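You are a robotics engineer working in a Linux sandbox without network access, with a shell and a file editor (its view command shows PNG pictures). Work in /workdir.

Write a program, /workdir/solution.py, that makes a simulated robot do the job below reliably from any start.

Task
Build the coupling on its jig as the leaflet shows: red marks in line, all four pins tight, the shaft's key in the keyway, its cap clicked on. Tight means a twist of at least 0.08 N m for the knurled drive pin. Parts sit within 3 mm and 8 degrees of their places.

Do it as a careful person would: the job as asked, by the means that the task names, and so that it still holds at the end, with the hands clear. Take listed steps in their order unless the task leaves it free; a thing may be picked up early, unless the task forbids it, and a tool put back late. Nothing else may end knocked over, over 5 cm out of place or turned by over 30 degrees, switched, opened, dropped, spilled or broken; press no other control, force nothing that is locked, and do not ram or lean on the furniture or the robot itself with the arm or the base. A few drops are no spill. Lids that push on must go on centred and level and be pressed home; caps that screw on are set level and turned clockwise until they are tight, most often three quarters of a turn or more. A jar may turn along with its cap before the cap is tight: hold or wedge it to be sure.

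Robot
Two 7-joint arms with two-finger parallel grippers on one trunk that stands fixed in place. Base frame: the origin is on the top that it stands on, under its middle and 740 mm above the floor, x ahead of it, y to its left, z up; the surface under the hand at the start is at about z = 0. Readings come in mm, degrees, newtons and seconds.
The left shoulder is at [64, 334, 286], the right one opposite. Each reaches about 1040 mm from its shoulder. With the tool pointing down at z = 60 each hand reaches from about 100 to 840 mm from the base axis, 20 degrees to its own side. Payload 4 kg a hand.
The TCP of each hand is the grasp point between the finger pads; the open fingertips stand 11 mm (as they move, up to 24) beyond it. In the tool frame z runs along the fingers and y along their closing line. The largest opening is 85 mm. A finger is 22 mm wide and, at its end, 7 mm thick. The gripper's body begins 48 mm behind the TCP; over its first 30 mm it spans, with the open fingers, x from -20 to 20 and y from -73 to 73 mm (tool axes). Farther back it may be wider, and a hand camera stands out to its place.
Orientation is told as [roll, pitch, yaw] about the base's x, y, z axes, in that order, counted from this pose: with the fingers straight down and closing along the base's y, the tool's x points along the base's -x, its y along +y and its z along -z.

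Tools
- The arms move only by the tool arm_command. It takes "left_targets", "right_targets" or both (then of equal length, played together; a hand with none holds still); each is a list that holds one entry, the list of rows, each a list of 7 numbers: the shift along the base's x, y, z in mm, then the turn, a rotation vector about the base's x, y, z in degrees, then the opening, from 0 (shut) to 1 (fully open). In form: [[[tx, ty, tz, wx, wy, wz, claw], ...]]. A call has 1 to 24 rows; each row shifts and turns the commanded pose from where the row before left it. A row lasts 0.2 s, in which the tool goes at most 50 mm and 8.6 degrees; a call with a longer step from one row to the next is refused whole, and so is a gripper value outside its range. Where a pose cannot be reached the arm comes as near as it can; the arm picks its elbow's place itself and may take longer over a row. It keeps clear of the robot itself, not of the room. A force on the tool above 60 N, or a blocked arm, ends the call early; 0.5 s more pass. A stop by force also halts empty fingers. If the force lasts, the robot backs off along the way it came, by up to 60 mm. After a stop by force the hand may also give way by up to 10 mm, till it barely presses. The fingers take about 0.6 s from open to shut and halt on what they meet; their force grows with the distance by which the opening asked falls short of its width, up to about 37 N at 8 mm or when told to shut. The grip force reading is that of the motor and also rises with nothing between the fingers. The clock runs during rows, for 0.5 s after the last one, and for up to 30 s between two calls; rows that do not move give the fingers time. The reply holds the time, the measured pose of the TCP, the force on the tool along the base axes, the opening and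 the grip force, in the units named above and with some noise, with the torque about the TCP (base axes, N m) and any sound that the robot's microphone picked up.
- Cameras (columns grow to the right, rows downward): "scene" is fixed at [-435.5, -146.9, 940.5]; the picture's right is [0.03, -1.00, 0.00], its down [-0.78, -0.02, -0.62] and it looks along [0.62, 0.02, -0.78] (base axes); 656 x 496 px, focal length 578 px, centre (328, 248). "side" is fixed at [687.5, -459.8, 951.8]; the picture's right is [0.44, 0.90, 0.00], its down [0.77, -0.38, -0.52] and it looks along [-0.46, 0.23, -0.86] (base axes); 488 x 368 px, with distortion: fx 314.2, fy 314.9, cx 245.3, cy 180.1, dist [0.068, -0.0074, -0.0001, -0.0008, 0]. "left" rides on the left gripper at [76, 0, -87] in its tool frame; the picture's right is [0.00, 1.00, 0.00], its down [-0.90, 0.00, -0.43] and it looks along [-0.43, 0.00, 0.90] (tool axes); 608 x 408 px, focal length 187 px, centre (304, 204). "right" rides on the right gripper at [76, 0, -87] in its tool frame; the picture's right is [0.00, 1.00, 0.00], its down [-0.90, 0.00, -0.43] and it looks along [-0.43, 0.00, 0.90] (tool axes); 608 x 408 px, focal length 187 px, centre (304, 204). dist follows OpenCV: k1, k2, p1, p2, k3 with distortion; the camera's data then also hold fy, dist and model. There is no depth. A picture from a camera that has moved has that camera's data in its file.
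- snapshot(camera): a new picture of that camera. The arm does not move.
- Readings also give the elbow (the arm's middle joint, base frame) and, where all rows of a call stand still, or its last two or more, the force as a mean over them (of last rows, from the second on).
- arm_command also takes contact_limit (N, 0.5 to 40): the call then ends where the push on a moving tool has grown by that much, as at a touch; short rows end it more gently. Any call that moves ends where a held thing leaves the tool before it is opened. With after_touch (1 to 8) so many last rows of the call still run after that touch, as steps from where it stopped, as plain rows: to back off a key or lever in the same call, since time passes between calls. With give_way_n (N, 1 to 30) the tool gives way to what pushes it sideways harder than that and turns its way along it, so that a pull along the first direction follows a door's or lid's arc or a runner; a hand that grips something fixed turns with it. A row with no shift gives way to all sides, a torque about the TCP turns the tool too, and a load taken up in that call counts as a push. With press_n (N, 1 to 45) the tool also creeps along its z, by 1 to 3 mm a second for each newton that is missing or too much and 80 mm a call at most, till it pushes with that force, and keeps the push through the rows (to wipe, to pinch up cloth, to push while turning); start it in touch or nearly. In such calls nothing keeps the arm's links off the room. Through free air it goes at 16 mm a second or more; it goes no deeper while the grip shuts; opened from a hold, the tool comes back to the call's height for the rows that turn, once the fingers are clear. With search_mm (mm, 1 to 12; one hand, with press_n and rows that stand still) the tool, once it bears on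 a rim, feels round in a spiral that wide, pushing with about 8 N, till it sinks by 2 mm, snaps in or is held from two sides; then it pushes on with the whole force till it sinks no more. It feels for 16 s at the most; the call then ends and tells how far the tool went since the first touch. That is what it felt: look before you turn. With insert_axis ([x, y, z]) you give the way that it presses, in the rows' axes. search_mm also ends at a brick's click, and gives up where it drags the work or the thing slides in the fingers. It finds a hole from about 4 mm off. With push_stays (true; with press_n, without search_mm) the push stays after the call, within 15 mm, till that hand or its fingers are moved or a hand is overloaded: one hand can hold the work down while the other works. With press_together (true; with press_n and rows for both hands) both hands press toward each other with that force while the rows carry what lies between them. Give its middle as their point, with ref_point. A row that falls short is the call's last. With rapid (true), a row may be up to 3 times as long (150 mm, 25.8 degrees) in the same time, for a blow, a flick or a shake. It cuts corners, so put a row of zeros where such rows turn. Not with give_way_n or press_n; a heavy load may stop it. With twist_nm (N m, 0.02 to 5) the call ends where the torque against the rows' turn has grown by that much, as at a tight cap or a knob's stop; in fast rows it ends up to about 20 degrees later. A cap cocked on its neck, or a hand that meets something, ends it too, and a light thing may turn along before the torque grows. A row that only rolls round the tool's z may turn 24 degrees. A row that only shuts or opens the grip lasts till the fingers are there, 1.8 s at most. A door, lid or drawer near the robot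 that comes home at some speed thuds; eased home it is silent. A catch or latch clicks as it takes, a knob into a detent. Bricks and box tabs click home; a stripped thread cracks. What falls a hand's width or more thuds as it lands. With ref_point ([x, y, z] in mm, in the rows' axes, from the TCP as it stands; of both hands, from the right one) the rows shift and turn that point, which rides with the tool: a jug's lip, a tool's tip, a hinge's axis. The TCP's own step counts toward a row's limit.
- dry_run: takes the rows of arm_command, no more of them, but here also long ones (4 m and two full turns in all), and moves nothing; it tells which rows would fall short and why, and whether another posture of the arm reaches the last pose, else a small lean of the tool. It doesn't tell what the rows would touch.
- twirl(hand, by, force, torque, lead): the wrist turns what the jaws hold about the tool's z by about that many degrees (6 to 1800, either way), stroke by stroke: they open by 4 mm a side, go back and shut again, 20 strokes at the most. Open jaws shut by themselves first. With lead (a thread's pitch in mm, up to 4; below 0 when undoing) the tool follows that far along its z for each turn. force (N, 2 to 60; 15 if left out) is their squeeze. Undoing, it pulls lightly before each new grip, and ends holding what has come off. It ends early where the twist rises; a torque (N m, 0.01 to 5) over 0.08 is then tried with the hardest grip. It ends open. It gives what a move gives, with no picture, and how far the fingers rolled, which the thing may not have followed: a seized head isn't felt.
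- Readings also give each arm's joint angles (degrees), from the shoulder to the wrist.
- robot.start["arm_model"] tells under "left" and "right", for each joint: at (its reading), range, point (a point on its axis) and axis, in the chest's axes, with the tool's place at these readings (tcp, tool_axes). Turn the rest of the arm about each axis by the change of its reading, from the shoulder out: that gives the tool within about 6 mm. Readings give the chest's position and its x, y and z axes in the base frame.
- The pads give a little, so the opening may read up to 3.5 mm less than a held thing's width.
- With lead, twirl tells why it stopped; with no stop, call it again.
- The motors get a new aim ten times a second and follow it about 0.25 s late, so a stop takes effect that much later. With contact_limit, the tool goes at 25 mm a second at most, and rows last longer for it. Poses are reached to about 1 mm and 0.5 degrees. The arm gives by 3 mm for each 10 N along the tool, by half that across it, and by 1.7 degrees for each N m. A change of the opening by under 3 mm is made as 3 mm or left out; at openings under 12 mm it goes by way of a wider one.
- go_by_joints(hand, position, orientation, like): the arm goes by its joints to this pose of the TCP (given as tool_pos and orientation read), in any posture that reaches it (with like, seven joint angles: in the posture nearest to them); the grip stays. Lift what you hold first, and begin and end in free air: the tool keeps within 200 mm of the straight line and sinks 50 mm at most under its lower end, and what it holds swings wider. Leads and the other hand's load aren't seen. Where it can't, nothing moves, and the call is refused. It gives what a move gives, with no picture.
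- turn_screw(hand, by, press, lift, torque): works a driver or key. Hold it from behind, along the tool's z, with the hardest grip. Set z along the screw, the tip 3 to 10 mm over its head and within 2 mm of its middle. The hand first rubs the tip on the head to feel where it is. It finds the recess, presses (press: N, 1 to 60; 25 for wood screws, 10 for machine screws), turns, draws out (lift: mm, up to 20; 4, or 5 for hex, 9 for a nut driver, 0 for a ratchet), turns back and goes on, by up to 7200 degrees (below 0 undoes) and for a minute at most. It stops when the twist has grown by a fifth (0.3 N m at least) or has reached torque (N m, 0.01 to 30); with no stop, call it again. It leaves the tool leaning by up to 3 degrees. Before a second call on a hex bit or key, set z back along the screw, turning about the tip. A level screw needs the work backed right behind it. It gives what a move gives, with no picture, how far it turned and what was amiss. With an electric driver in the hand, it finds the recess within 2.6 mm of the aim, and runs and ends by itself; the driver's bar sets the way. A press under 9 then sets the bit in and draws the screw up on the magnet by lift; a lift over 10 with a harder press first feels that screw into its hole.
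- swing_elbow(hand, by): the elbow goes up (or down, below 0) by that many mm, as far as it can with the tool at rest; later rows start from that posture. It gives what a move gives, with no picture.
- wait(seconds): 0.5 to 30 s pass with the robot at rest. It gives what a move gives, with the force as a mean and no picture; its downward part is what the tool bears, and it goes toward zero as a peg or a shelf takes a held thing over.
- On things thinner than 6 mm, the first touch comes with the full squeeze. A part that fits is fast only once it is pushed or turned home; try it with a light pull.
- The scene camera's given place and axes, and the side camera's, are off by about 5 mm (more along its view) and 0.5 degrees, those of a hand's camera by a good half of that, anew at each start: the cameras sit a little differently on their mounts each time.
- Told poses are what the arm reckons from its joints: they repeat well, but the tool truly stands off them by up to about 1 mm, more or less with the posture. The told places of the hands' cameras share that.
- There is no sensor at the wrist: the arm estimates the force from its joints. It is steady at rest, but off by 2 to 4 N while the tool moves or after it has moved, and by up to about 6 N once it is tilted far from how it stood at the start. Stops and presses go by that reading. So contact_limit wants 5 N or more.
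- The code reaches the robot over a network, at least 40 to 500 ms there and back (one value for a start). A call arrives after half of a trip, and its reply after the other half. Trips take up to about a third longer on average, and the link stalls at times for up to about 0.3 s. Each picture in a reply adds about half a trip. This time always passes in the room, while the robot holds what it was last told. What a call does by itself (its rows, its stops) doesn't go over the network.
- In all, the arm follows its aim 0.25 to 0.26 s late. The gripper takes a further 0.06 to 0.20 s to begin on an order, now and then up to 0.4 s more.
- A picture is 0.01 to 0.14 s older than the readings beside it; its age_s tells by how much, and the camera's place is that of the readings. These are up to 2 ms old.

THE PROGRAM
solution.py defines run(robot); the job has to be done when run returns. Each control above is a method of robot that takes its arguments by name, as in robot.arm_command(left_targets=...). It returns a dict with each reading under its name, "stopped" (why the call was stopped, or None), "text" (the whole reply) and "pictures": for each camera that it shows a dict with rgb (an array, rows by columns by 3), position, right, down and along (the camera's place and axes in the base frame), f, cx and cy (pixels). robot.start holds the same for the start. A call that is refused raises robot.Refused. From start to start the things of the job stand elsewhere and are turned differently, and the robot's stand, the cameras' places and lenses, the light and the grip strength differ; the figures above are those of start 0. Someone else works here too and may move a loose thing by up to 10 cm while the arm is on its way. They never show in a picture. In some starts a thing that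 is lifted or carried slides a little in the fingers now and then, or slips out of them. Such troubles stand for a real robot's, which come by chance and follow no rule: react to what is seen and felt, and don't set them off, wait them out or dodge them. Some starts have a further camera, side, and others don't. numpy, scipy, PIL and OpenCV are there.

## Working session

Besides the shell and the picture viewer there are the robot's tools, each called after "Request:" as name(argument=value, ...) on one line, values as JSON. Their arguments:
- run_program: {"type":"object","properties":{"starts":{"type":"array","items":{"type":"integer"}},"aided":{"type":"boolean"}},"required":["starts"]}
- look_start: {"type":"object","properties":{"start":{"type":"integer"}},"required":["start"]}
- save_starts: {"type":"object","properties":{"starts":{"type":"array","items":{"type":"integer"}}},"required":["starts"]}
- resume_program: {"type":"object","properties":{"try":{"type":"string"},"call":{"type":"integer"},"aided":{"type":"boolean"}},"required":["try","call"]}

Start 0 reads:
time_s: 0.0
left_tool_pos: [458.6, -30.2, 366.5]
left_orientation: [0.0, 0.0, 0.0]
left_wrist_force: [0.0, 0.0, 0.0]
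left_ft_torque: [0.0, 0.0, 0.0]
left_grip_width: 85.2
left_grasp_force: 0.0
left_joint angles: [41.8, 32.3, -0.4, 51.4, 0.3, 96.3, 137.9]
left_elbow: [230.9, 183.9, 641.9]
right_tool_pos: [408.3, -614.3, 297.3]
right_orientation: [0.0, 0.1, 0.1]
right_wrist_force: [0.0, 0.0, 0.0]
right_ft_torque: [0.0, 0.0, 0.0]
right_grip_width: 85.2
right_grasp_force: 0.1
right_joint angles: [-30.3, 20.1, 13.0, 83.9, -4.5, 76.6, -136.3]
right_elbow: [183.0, -408.0, 681.0]
chest position: [0.1, -0.0, 285.7]
chest axes: [[1.0, 0.0, 0.0], [0.0, 1.0, 0.0], [0.0, 0.0, 1.0]]
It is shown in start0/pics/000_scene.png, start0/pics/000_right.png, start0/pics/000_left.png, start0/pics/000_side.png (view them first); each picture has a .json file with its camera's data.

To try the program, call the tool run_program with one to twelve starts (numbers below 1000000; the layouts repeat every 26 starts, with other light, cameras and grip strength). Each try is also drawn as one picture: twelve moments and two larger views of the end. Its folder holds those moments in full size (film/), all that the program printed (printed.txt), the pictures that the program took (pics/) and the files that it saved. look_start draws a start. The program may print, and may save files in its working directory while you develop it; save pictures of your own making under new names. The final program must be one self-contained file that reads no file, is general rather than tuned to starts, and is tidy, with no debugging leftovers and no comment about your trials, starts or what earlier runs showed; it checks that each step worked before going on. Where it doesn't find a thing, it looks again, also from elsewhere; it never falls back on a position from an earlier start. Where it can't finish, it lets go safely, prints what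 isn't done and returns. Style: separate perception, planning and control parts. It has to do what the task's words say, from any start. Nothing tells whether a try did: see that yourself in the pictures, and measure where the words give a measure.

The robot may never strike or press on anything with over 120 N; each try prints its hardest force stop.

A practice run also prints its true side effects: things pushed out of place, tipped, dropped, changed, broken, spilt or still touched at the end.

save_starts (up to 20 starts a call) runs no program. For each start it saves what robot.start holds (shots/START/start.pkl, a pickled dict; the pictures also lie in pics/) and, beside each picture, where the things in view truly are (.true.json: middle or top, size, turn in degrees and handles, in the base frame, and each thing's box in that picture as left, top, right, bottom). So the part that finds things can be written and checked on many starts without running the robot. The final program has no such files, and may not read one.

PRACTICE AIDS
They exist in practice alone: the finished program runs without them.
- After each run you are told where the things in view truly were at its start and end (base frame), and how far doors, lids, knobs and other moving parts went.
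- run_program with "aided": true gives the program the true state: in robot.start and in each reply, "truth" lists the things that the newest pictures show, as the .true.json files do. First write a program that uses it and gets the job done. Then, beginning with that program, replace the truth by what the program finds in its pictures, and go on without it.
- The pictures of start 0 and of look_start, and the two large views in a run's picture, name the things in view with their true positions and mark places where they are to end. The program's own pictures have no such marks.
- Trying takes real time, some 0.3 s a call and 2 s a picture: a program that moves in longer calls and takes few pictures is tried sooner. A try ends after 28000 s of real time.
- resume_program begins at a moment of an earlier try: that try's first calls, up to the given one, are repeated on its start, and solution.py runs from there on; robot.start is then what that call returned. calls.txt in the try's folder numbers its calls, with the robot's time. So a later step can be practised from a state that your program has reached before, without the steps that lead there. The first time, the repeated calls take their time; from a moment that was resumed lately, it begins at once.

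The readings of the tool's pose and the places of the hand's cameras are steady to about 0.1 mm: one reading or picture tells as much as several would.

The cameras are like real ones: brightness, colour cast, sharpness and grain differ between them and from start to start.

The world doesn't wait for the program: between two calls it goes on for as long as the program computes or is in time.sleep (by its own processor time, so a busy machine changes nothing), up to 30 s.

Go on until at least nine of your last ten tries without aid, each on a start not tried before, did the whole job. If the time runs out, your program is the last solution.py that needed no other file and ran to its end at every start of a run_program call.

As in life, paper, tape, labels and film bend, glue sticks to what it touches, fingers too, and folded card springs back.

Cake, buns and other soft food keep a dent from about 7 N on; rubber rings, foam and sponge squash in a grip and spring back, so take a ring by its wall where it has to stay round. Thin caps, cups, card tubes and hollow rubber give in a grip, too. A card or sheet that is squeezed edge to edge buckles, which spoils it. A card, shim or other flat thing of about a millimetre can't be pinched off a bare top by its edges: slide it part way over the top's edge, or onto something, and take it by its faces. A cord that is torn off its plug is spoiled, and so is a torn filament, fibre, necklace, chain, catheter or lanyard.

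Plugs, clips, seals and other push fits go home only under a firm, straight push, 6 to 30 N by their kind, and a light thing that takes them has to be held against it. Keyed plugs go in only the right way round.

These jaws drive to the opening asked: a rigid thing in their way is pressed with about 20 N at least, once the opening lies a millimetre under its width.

```bash
cd /workdir; ls -laR . | head -50; cat start0/pics/*.json; nproc; free -g; python3 --version
```

```text
.:
total 16
drwxr-xr-x  4 agent agent 4096 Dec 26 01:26 .
drwxr-xr-x 22 root  root  4096 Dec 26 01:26 ..
drwxr-xr-x  2 agent agent 4096 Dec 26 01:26 pics
drwxr-xr-x  3 agent agent 4096 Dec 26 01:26 start0

./pics:
total 8
drwxr-xr-x 2 agent agent 4096 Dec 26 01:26 .
drwxr-xr-x 4 agent agent 4096 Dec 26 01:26 ..

./start0:
total 12
drwxr-xr-x 3 agent agent 4096 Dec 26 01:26 .
drwxr-xr-x 4 agent agent 4096 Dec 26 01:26 ..
drwxr-xr-x 2 agent agent 4096 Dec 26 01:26 pics

./start0/pics:
total 1528
drwxr-xr-x 2 agent agent   4096 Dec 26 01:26 .
drwxr-xr-x 3 agent agent   4096 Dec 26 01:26 ..
-rw-r--r-- 1 agent agent    188 Jan  1  1970 000_left.json
-rw-r--r-- 1 agent agent 377053 Jan  1  1970 000_left.png
-rw-r--r-- 1 agent agent    191 Jan  1  1970 000_right.json
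-rw-r--r-- 1 agent agent 373345 Jan  1  1970 000_right.png
-rw-r--r-- 1 agent agent    195 Jan  1  1970 000_scene.json
-rw-r--r-- 1 agent agent 496719 Jan  1  1970 000_scene.png
-rw-r--r-- 1 agent agent    274 Jan  1  1970 000_side.json
-rw-r--r-- 1 agent agent 281931 Jan  1  1970 000_side.png
{"position": [382.4, -30.4, 453.9], "right": [-0.0006, 1.0, 0.0005], "down": [0.9028, 0.0003, 0.43], "along": [0.43, 0.0007, -0.9028], "f": 187.3, "cx": 304.0, "cy": 204.0, "age_s": 0.039}{"position": [331.6, -615.0, 383.0], "right": [-0.0018, 1.0, 0.0006], "down": [0.9038, 0.0014, 0.428], "along": [0.428, 0.0014, -0.9038], "f": 187.3, "cx": 304.0, "cy": 204.0, "age_s": 0.039}{"position": [-435.5, -146.9, 940.5], "right": [0.028, -0.9996, 0.0], "down": [-0.7837, -0.0219, -0.6208], "along": [0.6205, 0.0174, -0.784], "f": 577.8, "cx": 328.0, "cy": 248.0, "age_s": 0.015}{"position": [687.5, -459.8, 951.8], "right": [0.4429, 0.8966, 0.0], "down": [0.7679, -0.3793, -0.5161], "along": [-0.4628, 0.2286, -0.8565], "f": 314.2, "cx": 245.3, "cy": 180.1, "fy": 314.9, "dist": [0.068, -0.0074, -0.0001, -0.0008, 0], "model": "radial", "age_s": 0.029}2
               total        used        free      shared  buff/cache   available
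Mem:               3           0           3           0           0           3
Swap:              0           0           0
Python 3.13.15
```

View /workdir/start0/pics/000_scene.png

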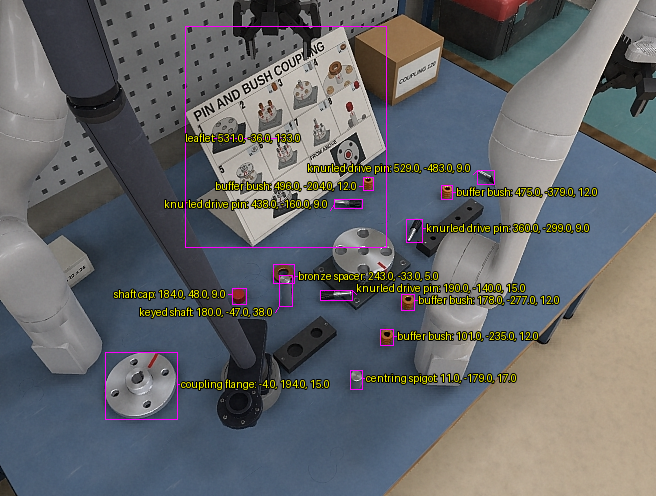

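View /workdir/start0/pics/000_left.png

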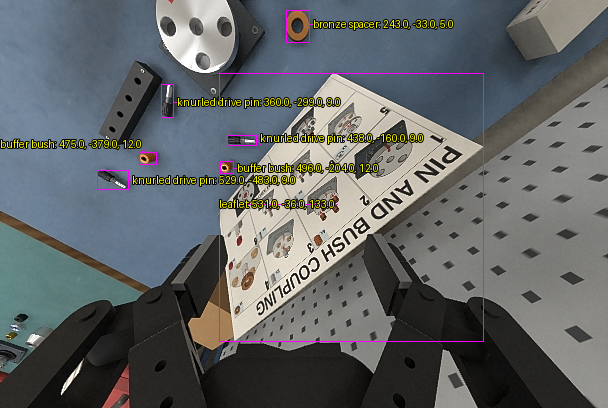

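View /workdir/start0/pics/000_right.png

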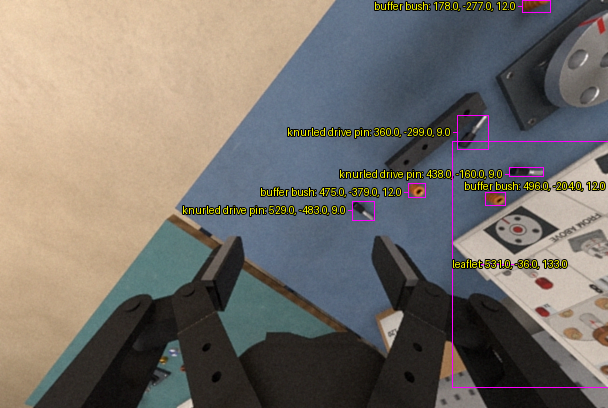

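View /workdir/start0/pics/000_side.png

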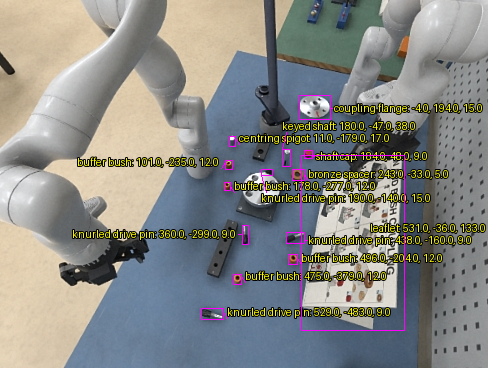

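Request:
save_starts(starts=[0,1,2,3,4,5,6,7,8,9,10,11,12,13,14,15,16,17,18,19])

```text
shots/0: start.pkl, pics/000_scene.true.json, pics/000_right.true.json, pics/000_left.true.json, pics/000_side.true.json
shots/1: start.pkl, pics/000_scene.true.json, pics/000_right.true.json, pics/000_left.true.json, pics/000_side.true.json
shots/2: start.pkl, pics/000_scene.true.json, pics/000_right.true.json, pics/000_left.true.json, pics/000_side.true.json
shots/3: start.pkl, pics/000_scene.true.json, pics/000_right.true.json, pics/000_left.true.json, pics/000_side.true.json
shots/4: start.pkl, pics/000_scene.true.json, pics/000_right.true.json, pics/000_left.true.json, pics/000_side.true.json
shots/5: start.pkl, pics/000_scene.true.json, pics/000_right.true.json, pics/000_left.true.json, pics/000_side.true.json
shots/6: start.pkl, pics/000_scene.true.json, pics/000_right.true.json, pics/000_left.true.json, pics/000_side.true.json
shots/7: start.pkl, pics/000_scene.true.json, pics/000_right.true.json, pics/000_left.true.json, pics/000_side.true.json
shots/8: start.pkl, pics/000_scene.true.json, pics/000_right.true.json, pics/000_left.true.json, pics/000_side.true.json
shots/9: start.pkl, pics/000_scene.true.json, pics/000_right.true.json, pics/000_left.true.json, pics/000_side.true.json
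shots/10: start.pkl, pics/000_scene.true.json, pics/000_right.true.json, pics/000_left.true.json, pics/000_side.true.json
shots/11: start.pkl, pics/000_scene.true.json, pics/000_right.true.json, pics/000_left.true.json, pics/000_side.true.json
shots/12: start.pkl, pics/000_scene.true.json, pics/000_right.true.json, pics/000_left.true.json, pics/000_side.true.json
shots/13: start.pkl, pics/000_scene.true.json, pics/000_right.true.json, pics/000_left.true.json, pics/000_side.true.json
shots/14: start.pkl, pics/000_scene.true.json, pics/000_right.true.json, pics/000_left.true.json, pics/000_side.true.json
shots/15: start.pkl, pics/000_scene.true.json, pics/000_right.true.json, pics/000_left.true.json, pics/000_side.true.json
shots/16: start.pkl, pics/000_scene.true.json, pics/000_right.true.json, pics/000_left.true.json, pics/000_side.true.json
shots/17: start.pkl, pics/000_scene.true.json, pics/000_right.true.json, pics/000_left.true.json, pics/000_side.true.json
shots/18: start.pkl, pics/000_scene.true.json, pics/000_right.true.json, pics/000_left.true.json, pics/000_side.true.json
start 19: the simulator could not run this start; take another
```

Request:
save_starts(starts=[20,21,22,23,24,25])

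```text
shots/20: start.pkl, pics/000_scene.true.json, pics/000_right.true.json, pics/000_left.true.json, pics/000_side.true.json
shots/21: start.pkl, pics/000_scene.true.json, pics/000_right.true.json, pics/000_left.true.json, pics/000_side.true.json
shots/22: start.pkl, pics/000_scene.true.json, pics/000_right.true.json, pics/000_left.true.json, pics/000_side.true.json
shots/23: start.pkl, pics/000_scene.true.json, pics/000_right.true.json, pics/000_left.true.json, pics/000_side.true.json
shots/24: start.pkl, pics/000_scene.true.json, pics/000_right.true.json, pics/000_left.true.json, pics/000_side.true.json
shots/25: start.pkl, pics/000_scene.true.json, pics/000_right.true.json, pics/000_left.true.json, pics/000_side.true.json
```

```bash
cd /workdir; ls -R shots/0; cat shots/0/pics/000_scene.true.json; echo; python3 -c "
import pickle
d=pickle.load(open('shots/0/start.pkl','rb'))
for k,v in d.items():
    if k=='pictures':
        for c,p in v.items(): print(c,{a:(b.shape if a=='rgb' else b) for a,b in p.items()})
    else: print(k,v)
"; pip list 2>/dev/null
```

```text
shots/0:
pics
start.pkl

shots/0/pics:
000_left.json
000_left.png
000_left.true.json
000_right.json
000_right.png
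000_right.true.json
000_scene.json
000_scene.png
000_scene.true.json
000_side.json
000_side.png
000_side.true.json
{"time_s": 0.0, "things": [{"name": "buffer bush", "centre": [101.0, -235.0, 12.0], "size": [22.0, 22.0, 24.0], "yaw": 129.0, "tilt": 0, "foot_top_z": [0.0, 24.0], "box": [380, 329, 393, 345]}, {"name": "buffer bush", "centre": [178.0, -277.0, 12.0], "size": [22.0, 22.0, 24.0], "yaw": 96.0, "tilt": 0, "foot_top_z": [0.0, 24.0], "box": [401, 294, 414, 310]}, {"name": "buffer bush", "centre": [496.0, -204.0, 12.0], "size": [22.0, 22.0, 24.0], "yaw": 83.0, "tilt": 0, "foot_top_z": [0.0, 24.0], "box": [363, 177, 373, 190]}, {"name": "buffer bush", "centre": [475.0, -379.0, 12.0], "size": [22.0, 22.0, 24.0], "yaw": -118.0, "tilt": 0, "foot_top_z": [0.0, 24.0], "box": [441, 185, 452, 199]}, {"name": "centring spigot", "centre": [11.0, -179.0, 17.0], "size": [20.0, 20.0, 34.0], "yaw": 35.0, "tilt": 0, "foot_top_z": [0.0, 34.0], "box": [350, 370, 362, 389]}, {"name": "bronze spacer", "centre": [243.0, -33.0, 5.0], "size": [42.0, 42.0, 10.0], "yaw": -54.0, "tilt": 0, "foot_top_z": [0.0, 10.0], "box": [273, 264, 294, 283]}, {"name": "coupling flange", "centre": [-4.0, 194.0, 15.0], "size": [120.0, 120.0, 30.0], "yaw": 73.0, "tilt": 0, "foot_top_z": [0.0, 30.0], "box": [105, 352, 177, 419]}, {"name": "keyed shaft", "centre": [180.0, -47.0, 38.0], "size": [20.0, 23.0, 76.0], "yaw": 50.0, "tilt": 0, "foot_top_z": [0.0, 76.0], "box": [279, 275, 292, 306]}, {"name": "shaft cap", "centre": [184.0, 48.0, 9.0], "size": [25.0, 25.0, 18.0], "yaw": 22.0, "tilt": 0, "foot_top_z": [0.0, 18.0], "box": [232, 288, 246, 304]}, {"name": "knurled drive pin", "centre": [438.0, -160.0, 9.0], "size": [17.0, 17.0, 60.0], "yaw": 92.0, "tilt": 90, "foot_top_z": [0.0, 17.0], "box": [334, 199,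 362, 208]}, {"name": "knurled drive pin", "centre": [190.0, -140.0, 15.0], "size": [17.0, 17.0, 60.0], "yaw": 111.0, "tilt": 102, "foot_top_z": [-1.0, 30.0], "box": [320, 290, 352, 300]}, {"name": "knurled drive pin", "centre": [529.0, -483.0, 9.0], "size": [17.0, 17.0, 60.0], "yaw": 51.0, "tilt": 90, "foot_top_z": [0.0, 17.0], "box": [477, 170, 494, 184]}, {"name": "knurled drive pin", "centre": [360.0, -299.0, 9.0], "size": [17.0, 17.0, 60.0], "yaw": 156.0, "tilt": 90, "foot_top_z": [0.0, 17.0], "box": [406, 219, 422, 242]}, {"name": "leaflet", "centre": [531.0, -36.0, 133.0], "size": [420.0, 193.0, 265.0], "yaw": -43.0, "tilt": 0, "foot_top_z": [0.0, 265.0], "box": [185, 26, 386, 247]}]}
stopped None
text time_s: 0.0
left_tool_pos: [458.6, -30.2, 366.5]
left_orientation: [0.0, 0.0, 0.0]
left_wrist_force: [0.0, 0.0, 0.0]
left_ft_torque: [0.0, 0.0, 0.0]
left_grip_width: 85.2
left_grasp_force: 0.0
left_joint angles: [41.8, 32.3, -0.4, 51.4, 0.3, 96.3, 137.9]
left_elbow: [230.9, 183.9, 641.9]
right_tool_pos: [408.3, -614.3, 297.3]
right_orientation: [0.0, 0.1, 0.1]
right_wrist_force: [0.0, 0.0, 0.0]
right_ft_torque: [0.0, 0.0, 0.0]
right_grip_width: 85.2
right_grasp_force: 0.1
right_joint angles: [-30.3, 20.1, 13.0, 83.9, -4.5, 76.6, -136.3]
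right_elbow: [183.0, -408.0, 681.0]
chest position: [0.1, -0.0, 285.7]
chest axes: [[1.0, 0.0, 0.0], [0.0, 1.0, 0.0], [0.0, 0.0, 1.0]]
time_s 0.0
left_tool_pos [458.6, -30.2, 366.5]
left_orientation [0.0, 0.0, 0.0]
left_wrist_force [0.0, 0.0, 0.0]
left_ft_torque [0.0, 0.0, 0.0]
left_grip_width 85.2
left_grasp_force 0.0
left_joint angles [41.8, 32.3, -0.4, 51.4, 0.3, 96.3, 137.9]
left_elbow [230.9, 183.9, 641.9]
right_tool_pos [408.3, -614.3, 297.3]
right_orientation [0.0, 0.1, 0.1]
right_wrist_force [0.0, 0.0, 0.0]
right_ft_torque [0.0, 0.0, 0.0]
right_grip_width 85.2
right_grasp_force 0.1
right_joint angles [-30.3, 20.1, 13.0, 83.9, -4.5, 76.6, -136.3]
right_elbow [183.0, -408.0, 681.0]
chest position [0.1, -0.0, 285.7]
chest axes [[1.0, 0.0, 0.0], [0.0, 1.0, 0.0], [0.0, 0.0, 1.0]]
scene {'position': array([-435.5, -146.9,  940.5]), 'right': array([ 0.028 , -0.9996,  0.    ]), 'down': array([-0.7837, -0.0219, -0.6208]), 'along': array([ 0.6205,  0.0174, -0.784 ]), 'f': 577.8, 'cx': 328.0, 'cy': 248.0, 'age_s': 0.015, 'rgb': (496, 656, 3)}
right {'position': array([ 331.6, -615. ,  383. ]), 'right': array([-1.8e-03,  1.0e+00,  6.0e-04]), 'down': array([0.9038, 0.0014, 0.428 ]), 'along': array([ 0.428 ,  0.0014, -0.9038]), 'f': 187.3, 'cx': 304.0, 'cy': 204.0, 'age_s': 0.039, 'rgb': (408, 608, 3)}
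left {'position': array([382.4, -30.4, 453.9]), 'right': array([-6.e-04,  1.e+00,  5.e-04]), 'down': array([9.028e-01, 3.000e-04, 4.300e-01]), 'along': array([ 4.300e-01,  7.000e-04, -9.028e-01]), 'f': 187.3, 'cx': 304.0, 'cy': 204.0, 'age_s': 0.039, 'rgb': (408, 608, 3)}
side {'position': array([ 687.5, -459.8,  951.8]), 'right': array([0.4429, 0.8966, 0.    ]), 'down': array([ 0.7679, -0.3793, -0.5161]), 'along': array([-0.4628,  0.2286, -0.8565]), 'f': 314.2, 'cx': 245.3, 'cy': 180.1, 'fy': 314.9, 'dist': array([ 0.068 , -0.0074, -0.0001, -0.0008,  0.    ]), 'model': 'radial', 'age_s': 0.029, 'rgb': (368, 488, 3)}
arm_model {'left': {'at': [41.77, 32.3, -0.44, 51.4, 0.27, 96.28, 137.9], 'range': [[-175.0, 175.0], [-126.0, 126.0], [-175.0, 175.0], [2.0, 145.0], [-175.0, 175.0], [-117.0, 117.0], [-175.0, 175.0]], 'point': [[60.0, 330.0, -128.3], [63.6, 334.0, 0.0], [151.7, 263.9, 177.9], [231.2, 184.3, 355.7], [380.6, 40.6, 378.6], [458.6, -30.2, 390.2], [458.6, -30.2, 222.8]], 'axis': [[0.0, 0.0, -1.0], [0.6662, 0.7458, 0.0], [0.3985, -0.356, 0.8452], [0.671, 0.7415, -0.0041], [0.7373, -0.6666, 0.1098], [0.6706, 0.7418, 0.0006], [0.0007, 0.0002, -1.0]], 'slides': [False, False, False, False, False, False, False], 'tcp': [458.7, -30.2, 80.7], 'tool_axes': [[-1.0, 0.0002, -0.0007], [0.0002, 1.0, 0.0002], [0.0007, 0.0002, -1.0]]}, 'right': {'at': [-30.33, 20.08, 13.05, 83.91, -4.54, 76.61, -136.27], 'range': [[-175.0, 175.0], [-126.0, 126.0], [-175.0, 175.0], [2.0, 145.0], [-175.0, 175.0], [-117.0, 117.0], [-175.0, 175.0]], 'point': [[60.0, -330.0, -128.3], [57.3, -334.6, 0.0], [116.4, -376.6, 197.6], [183.0, -408.4, 394.7], [334.0, -543.7, 345.7], [408.6, -614.7, 321.0], [408.5, -614.5, 153.6]], 'axis': [[0.0, 0.0, 1.0], [0.505, 0.8631, 0.0], [-0.2963, 0.1734, -0.9392],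 [0.675, 0.7338, -0.0775], [-0.7034, 0.6716, 0.2329], [0.6905, 0.7233, -0.0005], [0.0013, -0.0006, 1.0]], 'slides': [False, False, False, False, False, False, False], 'tcp': [408.3, -614.4, 11.5], 'tool_axes': [[-1.0, -0.001, 0.0013], [-0.001, 1.0, 0.0006], [-0.0013, 0.0006, -1.0]]}}
```

```bash
cd /workdir; python3 -c "
import cv2, scipy, numpy; print(cv2.__version__, scipy.__version__, numpy.__version__)"
python3 -c "import matplotlib" ; python3 -c "import torch"; python3 -c "import sklearn"; python3 -c "import numba"; which gcc g++ cc
mkdir -p tmp; cat > util.py <<'E'
import pickle, numpy as np, cv2, json
from PIL import Image
def load(s): return pickle.load(open(f'/workdir/shots/{s}/start.pkl','rb'))
def truth(s):
    out=[]
    import glob
    for f in glob.glob(f'/workdir/shots/{s}/pics/*.true.json'):
        for t in json.load(open(f))['things']:
            if not any(o['name']==t['name'] and o['centre']==t['centre'] for o in out): out.append(t)
    return out
def save(im,name,scale=1):
    if scale!=1: im=cv2.resize(im,None,fx=scale,fy=scale,interpolation=cv2.INTER_CUBIC)
    Image.fromarray(im).save(name)
E
python3 -c "
from util import *
d=load(0)
save(d['pictures']['scene']['rgb'],'tmp/a.png',2.4)
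save(d['pictures']['scene']['rgb'][20:260,170:400],'tmp/b.png',5)
"
```

```text
4.12.0 1.16.1 2.3.5Traceback (most recent call last):
  File "<string>", line 1, in <module>
    import matplotlib
ModuleNotFoundError: No module named 'matplotlib'
Traceback (most recent call last):
  File "<string>", line 1, in <module>
    import torch
ModuleNotFoundError: No module named 'torch'
Traceback (most recent call last):
  File "<string>", line 1, in <module>
    import sklearn
ModuleNotFoundError: No module named 'sklearn'
Traceback (most recent call last):
  File "<string>", line 1, in <module>
    import numba
ModuleNotFoundError: No module named 'numba'
which: no gcc in (/usr/local/sbin:/usr/local/bin:/usr/sbin:/usr/bin:/sbin:/bin)
which: no g++ in (/usr/local/sbin:/usr/local/bin:/usr/sbin:/usr/bin:/sbin:/bin)
which: no cc in (/usr/local/sbin:/usr/local/bin:/usr/sbin:/usr/bin:/sbin:/bin)
```

View /workdir/tmp/a.png

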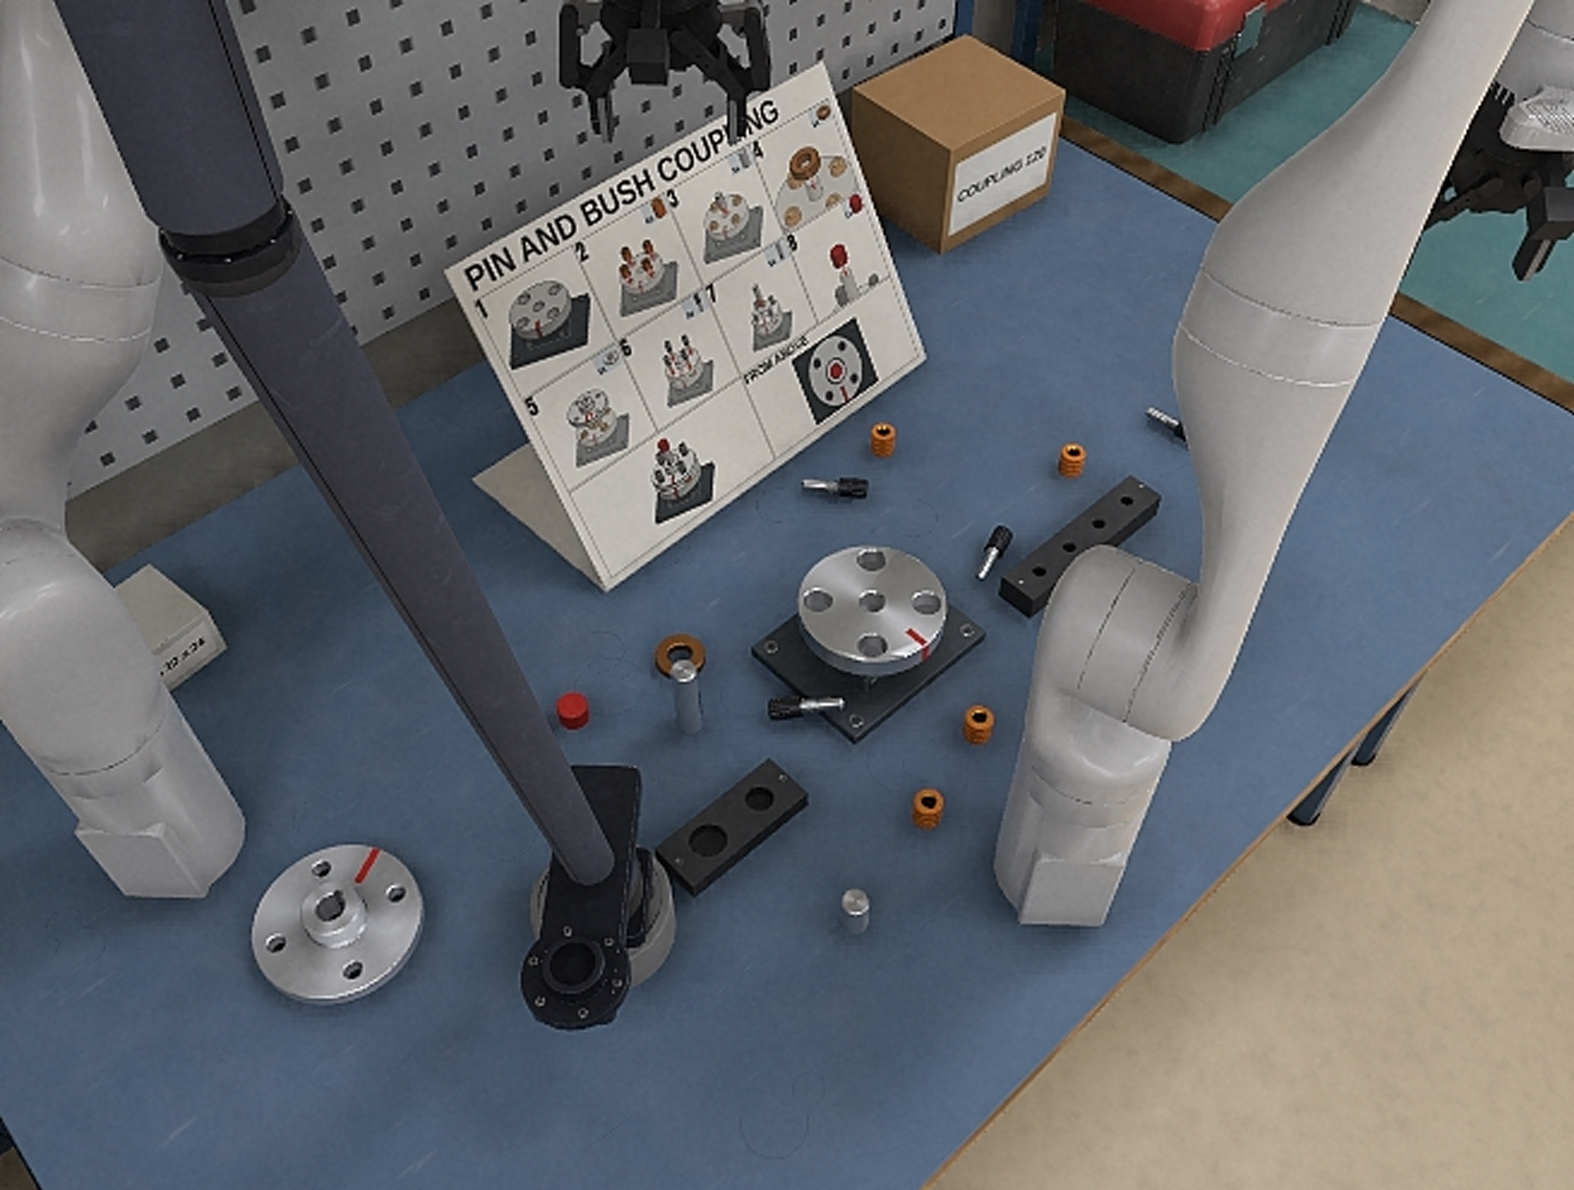

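View /workdir/tmp/b.png

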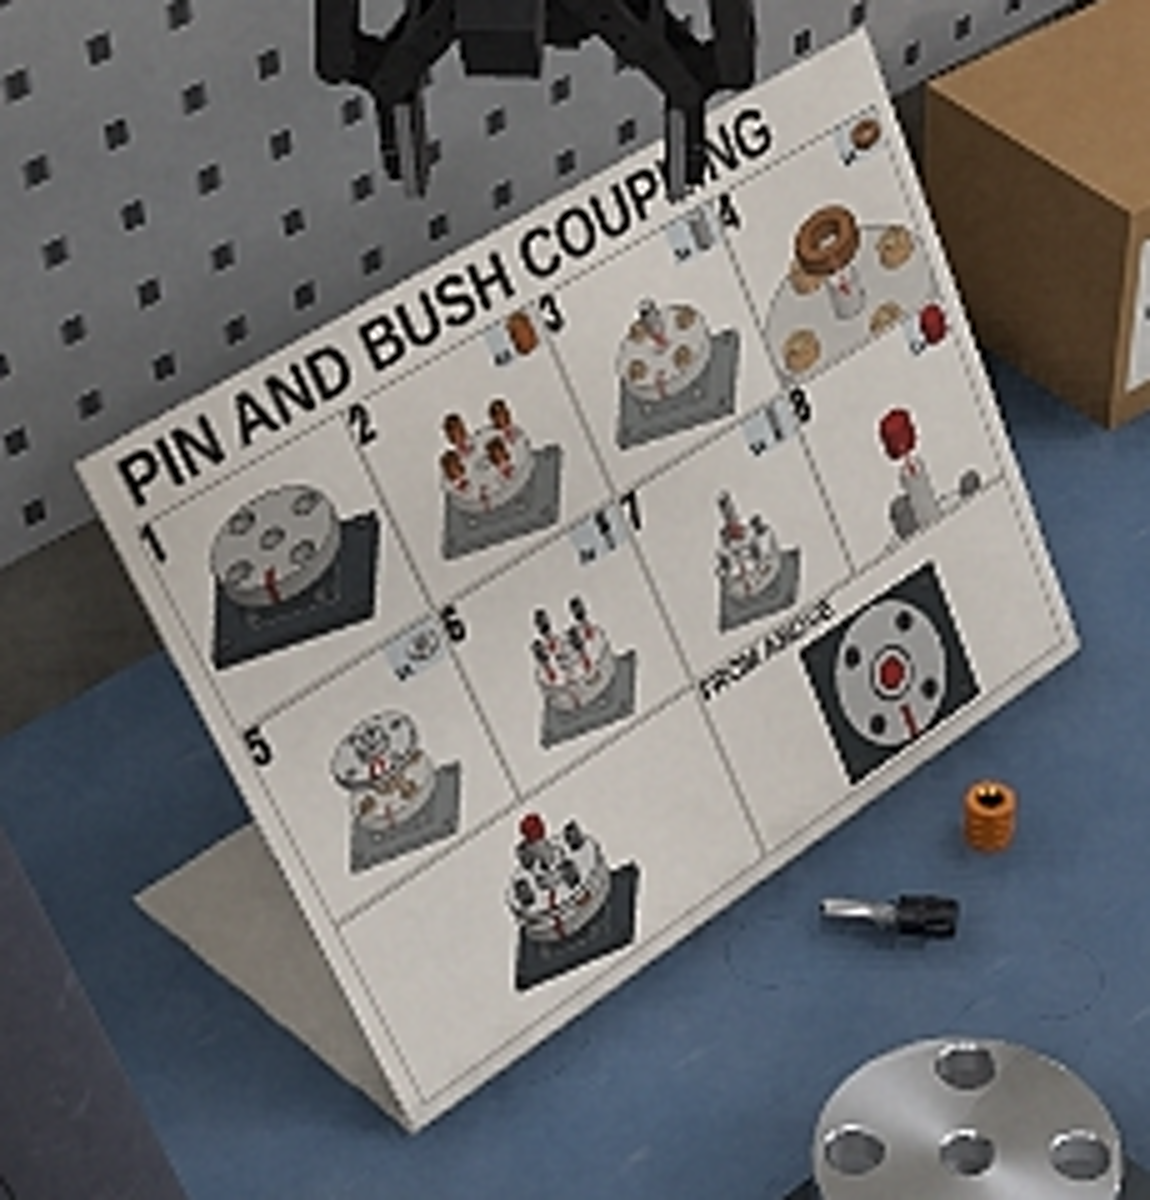

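```bash
cd /workdir; python3 -c "
from util import *
import os
S=[s for s in range(26) if os.path.exists(f'shots/{s}/start.pkl')]
for k in range(0,len(S),6):
    ims=[]
    for s in S[k:k+6]:
        im=load(s)['pictures']['scene']['rgb'].copy()
        im=cv2.resize(im,(656,496))
        cv2.putText(im,str(s),(5,25),0,1,(255,255,0),2); ims.append(im)
    while len(ims)<6: ims.append(np.zeros_like(ims[0]))
    save(np.vstack([np.hstack(ims[:3]),np.hstack(ims[3:])]),f'tmp/m{k//6}.png')
for s in S:
    d=load(s)
    print(s,d['left_tool_pos'],d['left_orientation'],d['right_tool_pos'],d['right_orientation'],d['chest position'],{c:(p['rgb'].shape[:2],p['f']) for c,p in d['pictures'].items()}, d['pictures']['scene']['position'])
"
```

```text
0 [458.6, -30.2, 366.5] [0.0, 0.0, 0.0] [408.3, -614.3, 297.3] [0.0, 0.1, 0.1] [0.1, -0.0, 285.7] {'scene': ((496, 656), 577.8), 'right': ((408, 608), 187.3), 'left': ((408, 608), 187.3), 'side': ((368, 488), 314.2)} [-435.5 -146.9  940.5]
1 [458.6, 465.4, 354.6] [0.1, -0.1, -0.1] [374.8, -24.8, 326.7] [0.0, 0.0, 0.1] [0.2, 0.1, 285.8] {'scene': ((496, 656), 456.6), 'right': ((408, 608), 187.3), 'left': ((408, 608), 187.3), 'side': ((368, 488), 422.1)} [-104.1 -324.   940.4]
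2 [519.6, 374.6, 308.8] [0.0, -0.1, 0.0] [376.2, -19.6, 289.2] [0.0, -0.1, 0.1] [0.0, -0.0, 285.7] {'scene': ((496, 656), 543.7), 'right': ((408, 608), 187.3), 'left': ((408, 608), 187.3), 'side': ((368, 488), 403.5)} [455.7 729.7 794.8]
3 [458.4, -37.5, 371.6] [-0.1, -0.1, 0.0] [437.6, -611.2, 312.3] [0.1, 0.0, 0.1] [-0.2, -0.1, 285.8] {'scene': ((496, 656), 463.1), 'right': ((408, 608), 187.3), 'left': ((408, 608), 187.3), 'side': ((368, 488), 384.5)} [ 761.6 -674.9  877.1]
4 [542.7, -32.0, 280.8] [0.0, 0.0, 0.0] [432.4, -552.3, 324.4] [0.1, 0.0, 0.0] [0.1, 0.2, 285.8] {'scene': ((496, 656), 470.3), 'right': ((408, 608), 187.3), 'left': ((408, 608), 187.3), 'side': ((368, 488), 492.7)} [-112.7  519.7  875. ]
5 [458.3, -39.9, 371.4] [0.0, -0.1, 0.0] [447.6, -480.5, 361.7] [0.1, 0.0, 0.1] [0.1, -0.0, 285.8] {'scene': ((496, 656), 681.4), 'right': ((408, 608), 187.3), 'left': ((408, 608), 187.3), 'side': ((368, 488), 388.6)} [  667.7 -1303.1   793.7]
6 [432.4, 454.2, 303.4] [0.0, 0.0, 0.0] [370.5, 67.9, 370.8] [-0.1, 0.0, -0.1] [0.1, 0.1, 285.9] {'scene': ((496, 656), 520.4), 'right': ((408, 608), 187.3), 'left': ((408, 608), 187.3), 'side': ((368, 488), 492.7)} [-114.9 -117.4  925.2]
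7 [452.1, -84.6, 289.5] [0.0, 0.0, 0.0] [382.3, -497.3, 361.5] [0.0, -0.1, 0.0] [0.0, 0.1, 285.8] {'scene': ((496, 656), 601.2), 'right': ((408, 608), 187.3), 'left': ((408, 608), 187.3), 'side': ((368, 488), 492.7)} [-173.2  329.7  890.3]
8 [459.6, -8.6, 370.9] [0.0, 0.0, 0.0] [373.0, -481.2, 363.6] [0.0, 0.0, 0.1] [-0.0, 0.1, 285.9] {'scene': ((496, 656), 463.5), 'right': ((408, 608), 187.3), 'left': ((408, 608), 187.3), 'side': ((368, 488), 341.3)} [ 100.4 -744.3  885.3]
9 [456.7, -52.2, 370.0] [0.1, 0.2, 0.0] [422.0, -514.3, 314.9] [-0.1, -0.1, 0.0] [-0.1, -0.0, 285.6] {'scene': ((496, 656), 681.4), 'right': ((408, 608), 187.3), 'left': ((408, 608), 187.3), 'side': ((368, 488), 492.7)} [  525.8 -1332.7   804.8]
10 [542.2, -35.1, 286.2] [0.0, -0.1, 0.0] [413.4, -628.4, 272.8] [0.1, 0.1, 0.0] [-0.0, -0.1, 285.8] {'scene': ((496, 656), 525.9), 'right': ((408, 608), 187.3), 'left': ((408, 608), 187.3), 'side': ((368, 488), 338.9)} [ 684.8 -758.7  763.8]
11 [406.5, 628.7, 334.9] [0.0, 0.0, 0.0] [370.9, 62.1, 261.6] [0.0, 0.0, 0.0] [-0.0, 0.1, 285.6] {'scene': ((496, 656), 671.7), 'right': ((408, 608), 187.3), 'left': ((408, 608), 187.3), 'side': ((368, 488), 457.1)} [-234.2 -360.6 1228.5]
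12 [460.3, -9.1, 371.6] [-0.1, -0.1, 0.1] [428.9, -441.8, 278.4] [0.1, 0.0, 0.0] [0.1, 0.0, 285.8] {'scene': ((496, 656), 491.5), 'right': ((408, 608), 187.3), 'left': ((408, 608), 187.3), 'side': ((368, 488), 392.1)} [1009.1 -428.9  811.4]
13 [459.3, -23.6, 371.6] [-0.1, -0.1, 0.0] [407.5, -551.9, 329.8] [0.1, 0.0, -0.1] [0.1, 0.0, 285.7] {'scene': ((496, 656), 548.9), 'right': ((408, 608), 187.3), 'left': ((408, 608), 187.3), 'side': ((368, 488), 483.6)} [ 902.8 -263.9  787.5]
14 [455.4, 598.8, 275.0] [0.0, 0.0, 0.1] [376.0, 8.8, 364.7] [0.1, 0.0, 0.0] [0.1, -0.0, 285.9] {'scene': ((496, 656), 597.3), 'right': ((408, 608), 187.3), 'left': ((408, 608), 187.3), 'side': ((368, 488), 492.7)} [-320.4 -467.4  718.8]
15 [457.3, -50.2, 370.9] [0.0, 0.0, 0.0] [356.2, -494.0, 363.8] [0.0, 0.0, 0.0] [-0.1, -0.1, 285.8] {'scene': ((496, 656), 553.4), 'right': ((408, 608), 187.3), 'left': ((408, 608), 187.3), 'side': ((368, 488), 410.1)} [-305.9  323.7  845.3]
16 [459.2, -24.8, 371.1] [0.0, 0.0, 0.0] [407.2, -632.6, 288.7] [0.0, 0.0, 0.0] [-0.0, 0.1, 285.8] {'scene': ((496, 656), 572.9), 'right': ((408, 608), 187.3), 'left': ((408, 608), 187.3), 'side': ((368, 488), 363.8)} [-253.4 -108.4  846.6]
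17 [467.2, 278.2, 345.5] [-0.2, 0.0, 0.2] [428.6, -167.2, 301.7] [0.0, -0.2, 0.0] [0.1, 0.2, 285.9] {'scene': ((496, 656), 477.1), 'right': ((408, 608), 187.3), 'left': ((408, 608), 187.3), 'side': ((368, 488), 351.6)} [493.1 716.6 826.3]
18 [450.6, -89.2, 306.3] [0.0, 0.1, 0.1] [457.9, -554.8, 337.9] [0.1, -0.1, 0.1] [0.1, 0.1, 285.7] {'scene': ((496, 656), 681.4), 'right': ((408, 608), 187.3), 'left': ((408, 608), 187.3), 'side': ((368, 488), 371.3)} [ 1023.5 -1477.   1085.1]
20 [408.1, 211.7, 287.6] [0.0, -0.2, 0.1] [428.7, -167.3, 276.7] [0.0, 0.0, 0.3] [-0.2, -0.0, 285.8] {'scene': ((496, 656), 580.4), 'right': ((408, 608), 187.3), 'left': ((408, 608), 187.3), 'side': ((368, 488), 492.7)} [473.8 880.7 662.4]
21 [455.5, -58.7, 371.1] [0.0, 0.0, 0.0] [396.9, -568.1, 356.4] [0.0, -0.2, 0.0] [0.1, -0.0, 285.8] {'scene': ((496, 656), 493.2), 'right': ((408, 608), 187.3), 'left': ((408, 608), 187.3), 'side': ((368, 488), 492.7)} [ 771.9 -348.4  915.5]
22 [449.5, 597.2, 273.4] [0.0, 0.0, 0.0] [369.4, 73.2, 364.5] [0.1, 0.0, 0.1] [0.2, 0.0, 285.8] {'scene': ((496, 656), 461.7), 'right': ((408, 608), 187.3), 'left': ((408, 608), 187.3), 'side': ((368, 488), 451.9)} [-100.3 -312.4  910.5]
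23 [459.4, -15.6, 371.2] [-0.1, 0.0, -0.1] [401.1, -481.9, 308.4] [0.0, 0.0, 0.0] [0.0, -0.1, 285.8] {'scene': ((496, 656), 681.4), 'right': ((408, 608), 187.3), 'left': ((408, 608), 187.3), 'side': ((368, 488), 492.7)} [  324.2 -1396.2   948.4]
24 [396.8, 456.2, 336.0] [0.0, 0.0, 0.0] [375.2, 29.0, 320.8] [0.0, 0.0, 0.1] [0.1, 0.0, 285.8] {'scene': ((496, 656), 565.1), 'right': ((408, 608), 187.3), 'left': ((408, 608), 187.3), 'side': ((368, 488), 389.1)} [-371.5 -398.4  670. ]
25 [459.9, -9.4, 371.0] [0.0, 0.0, 0.0] [434.6, -462.8, 275.6] [0.0, 0.0, 0.0] [0.1, 0.1, 286.0] {'scene': ((496, 656), 525.8), 'right': ((408, 608), 187.3), 'left': ((408, 608), 187.3), 'side': ((368, 488), 492.7)} [ 929.1 -336.4  945.7]
```

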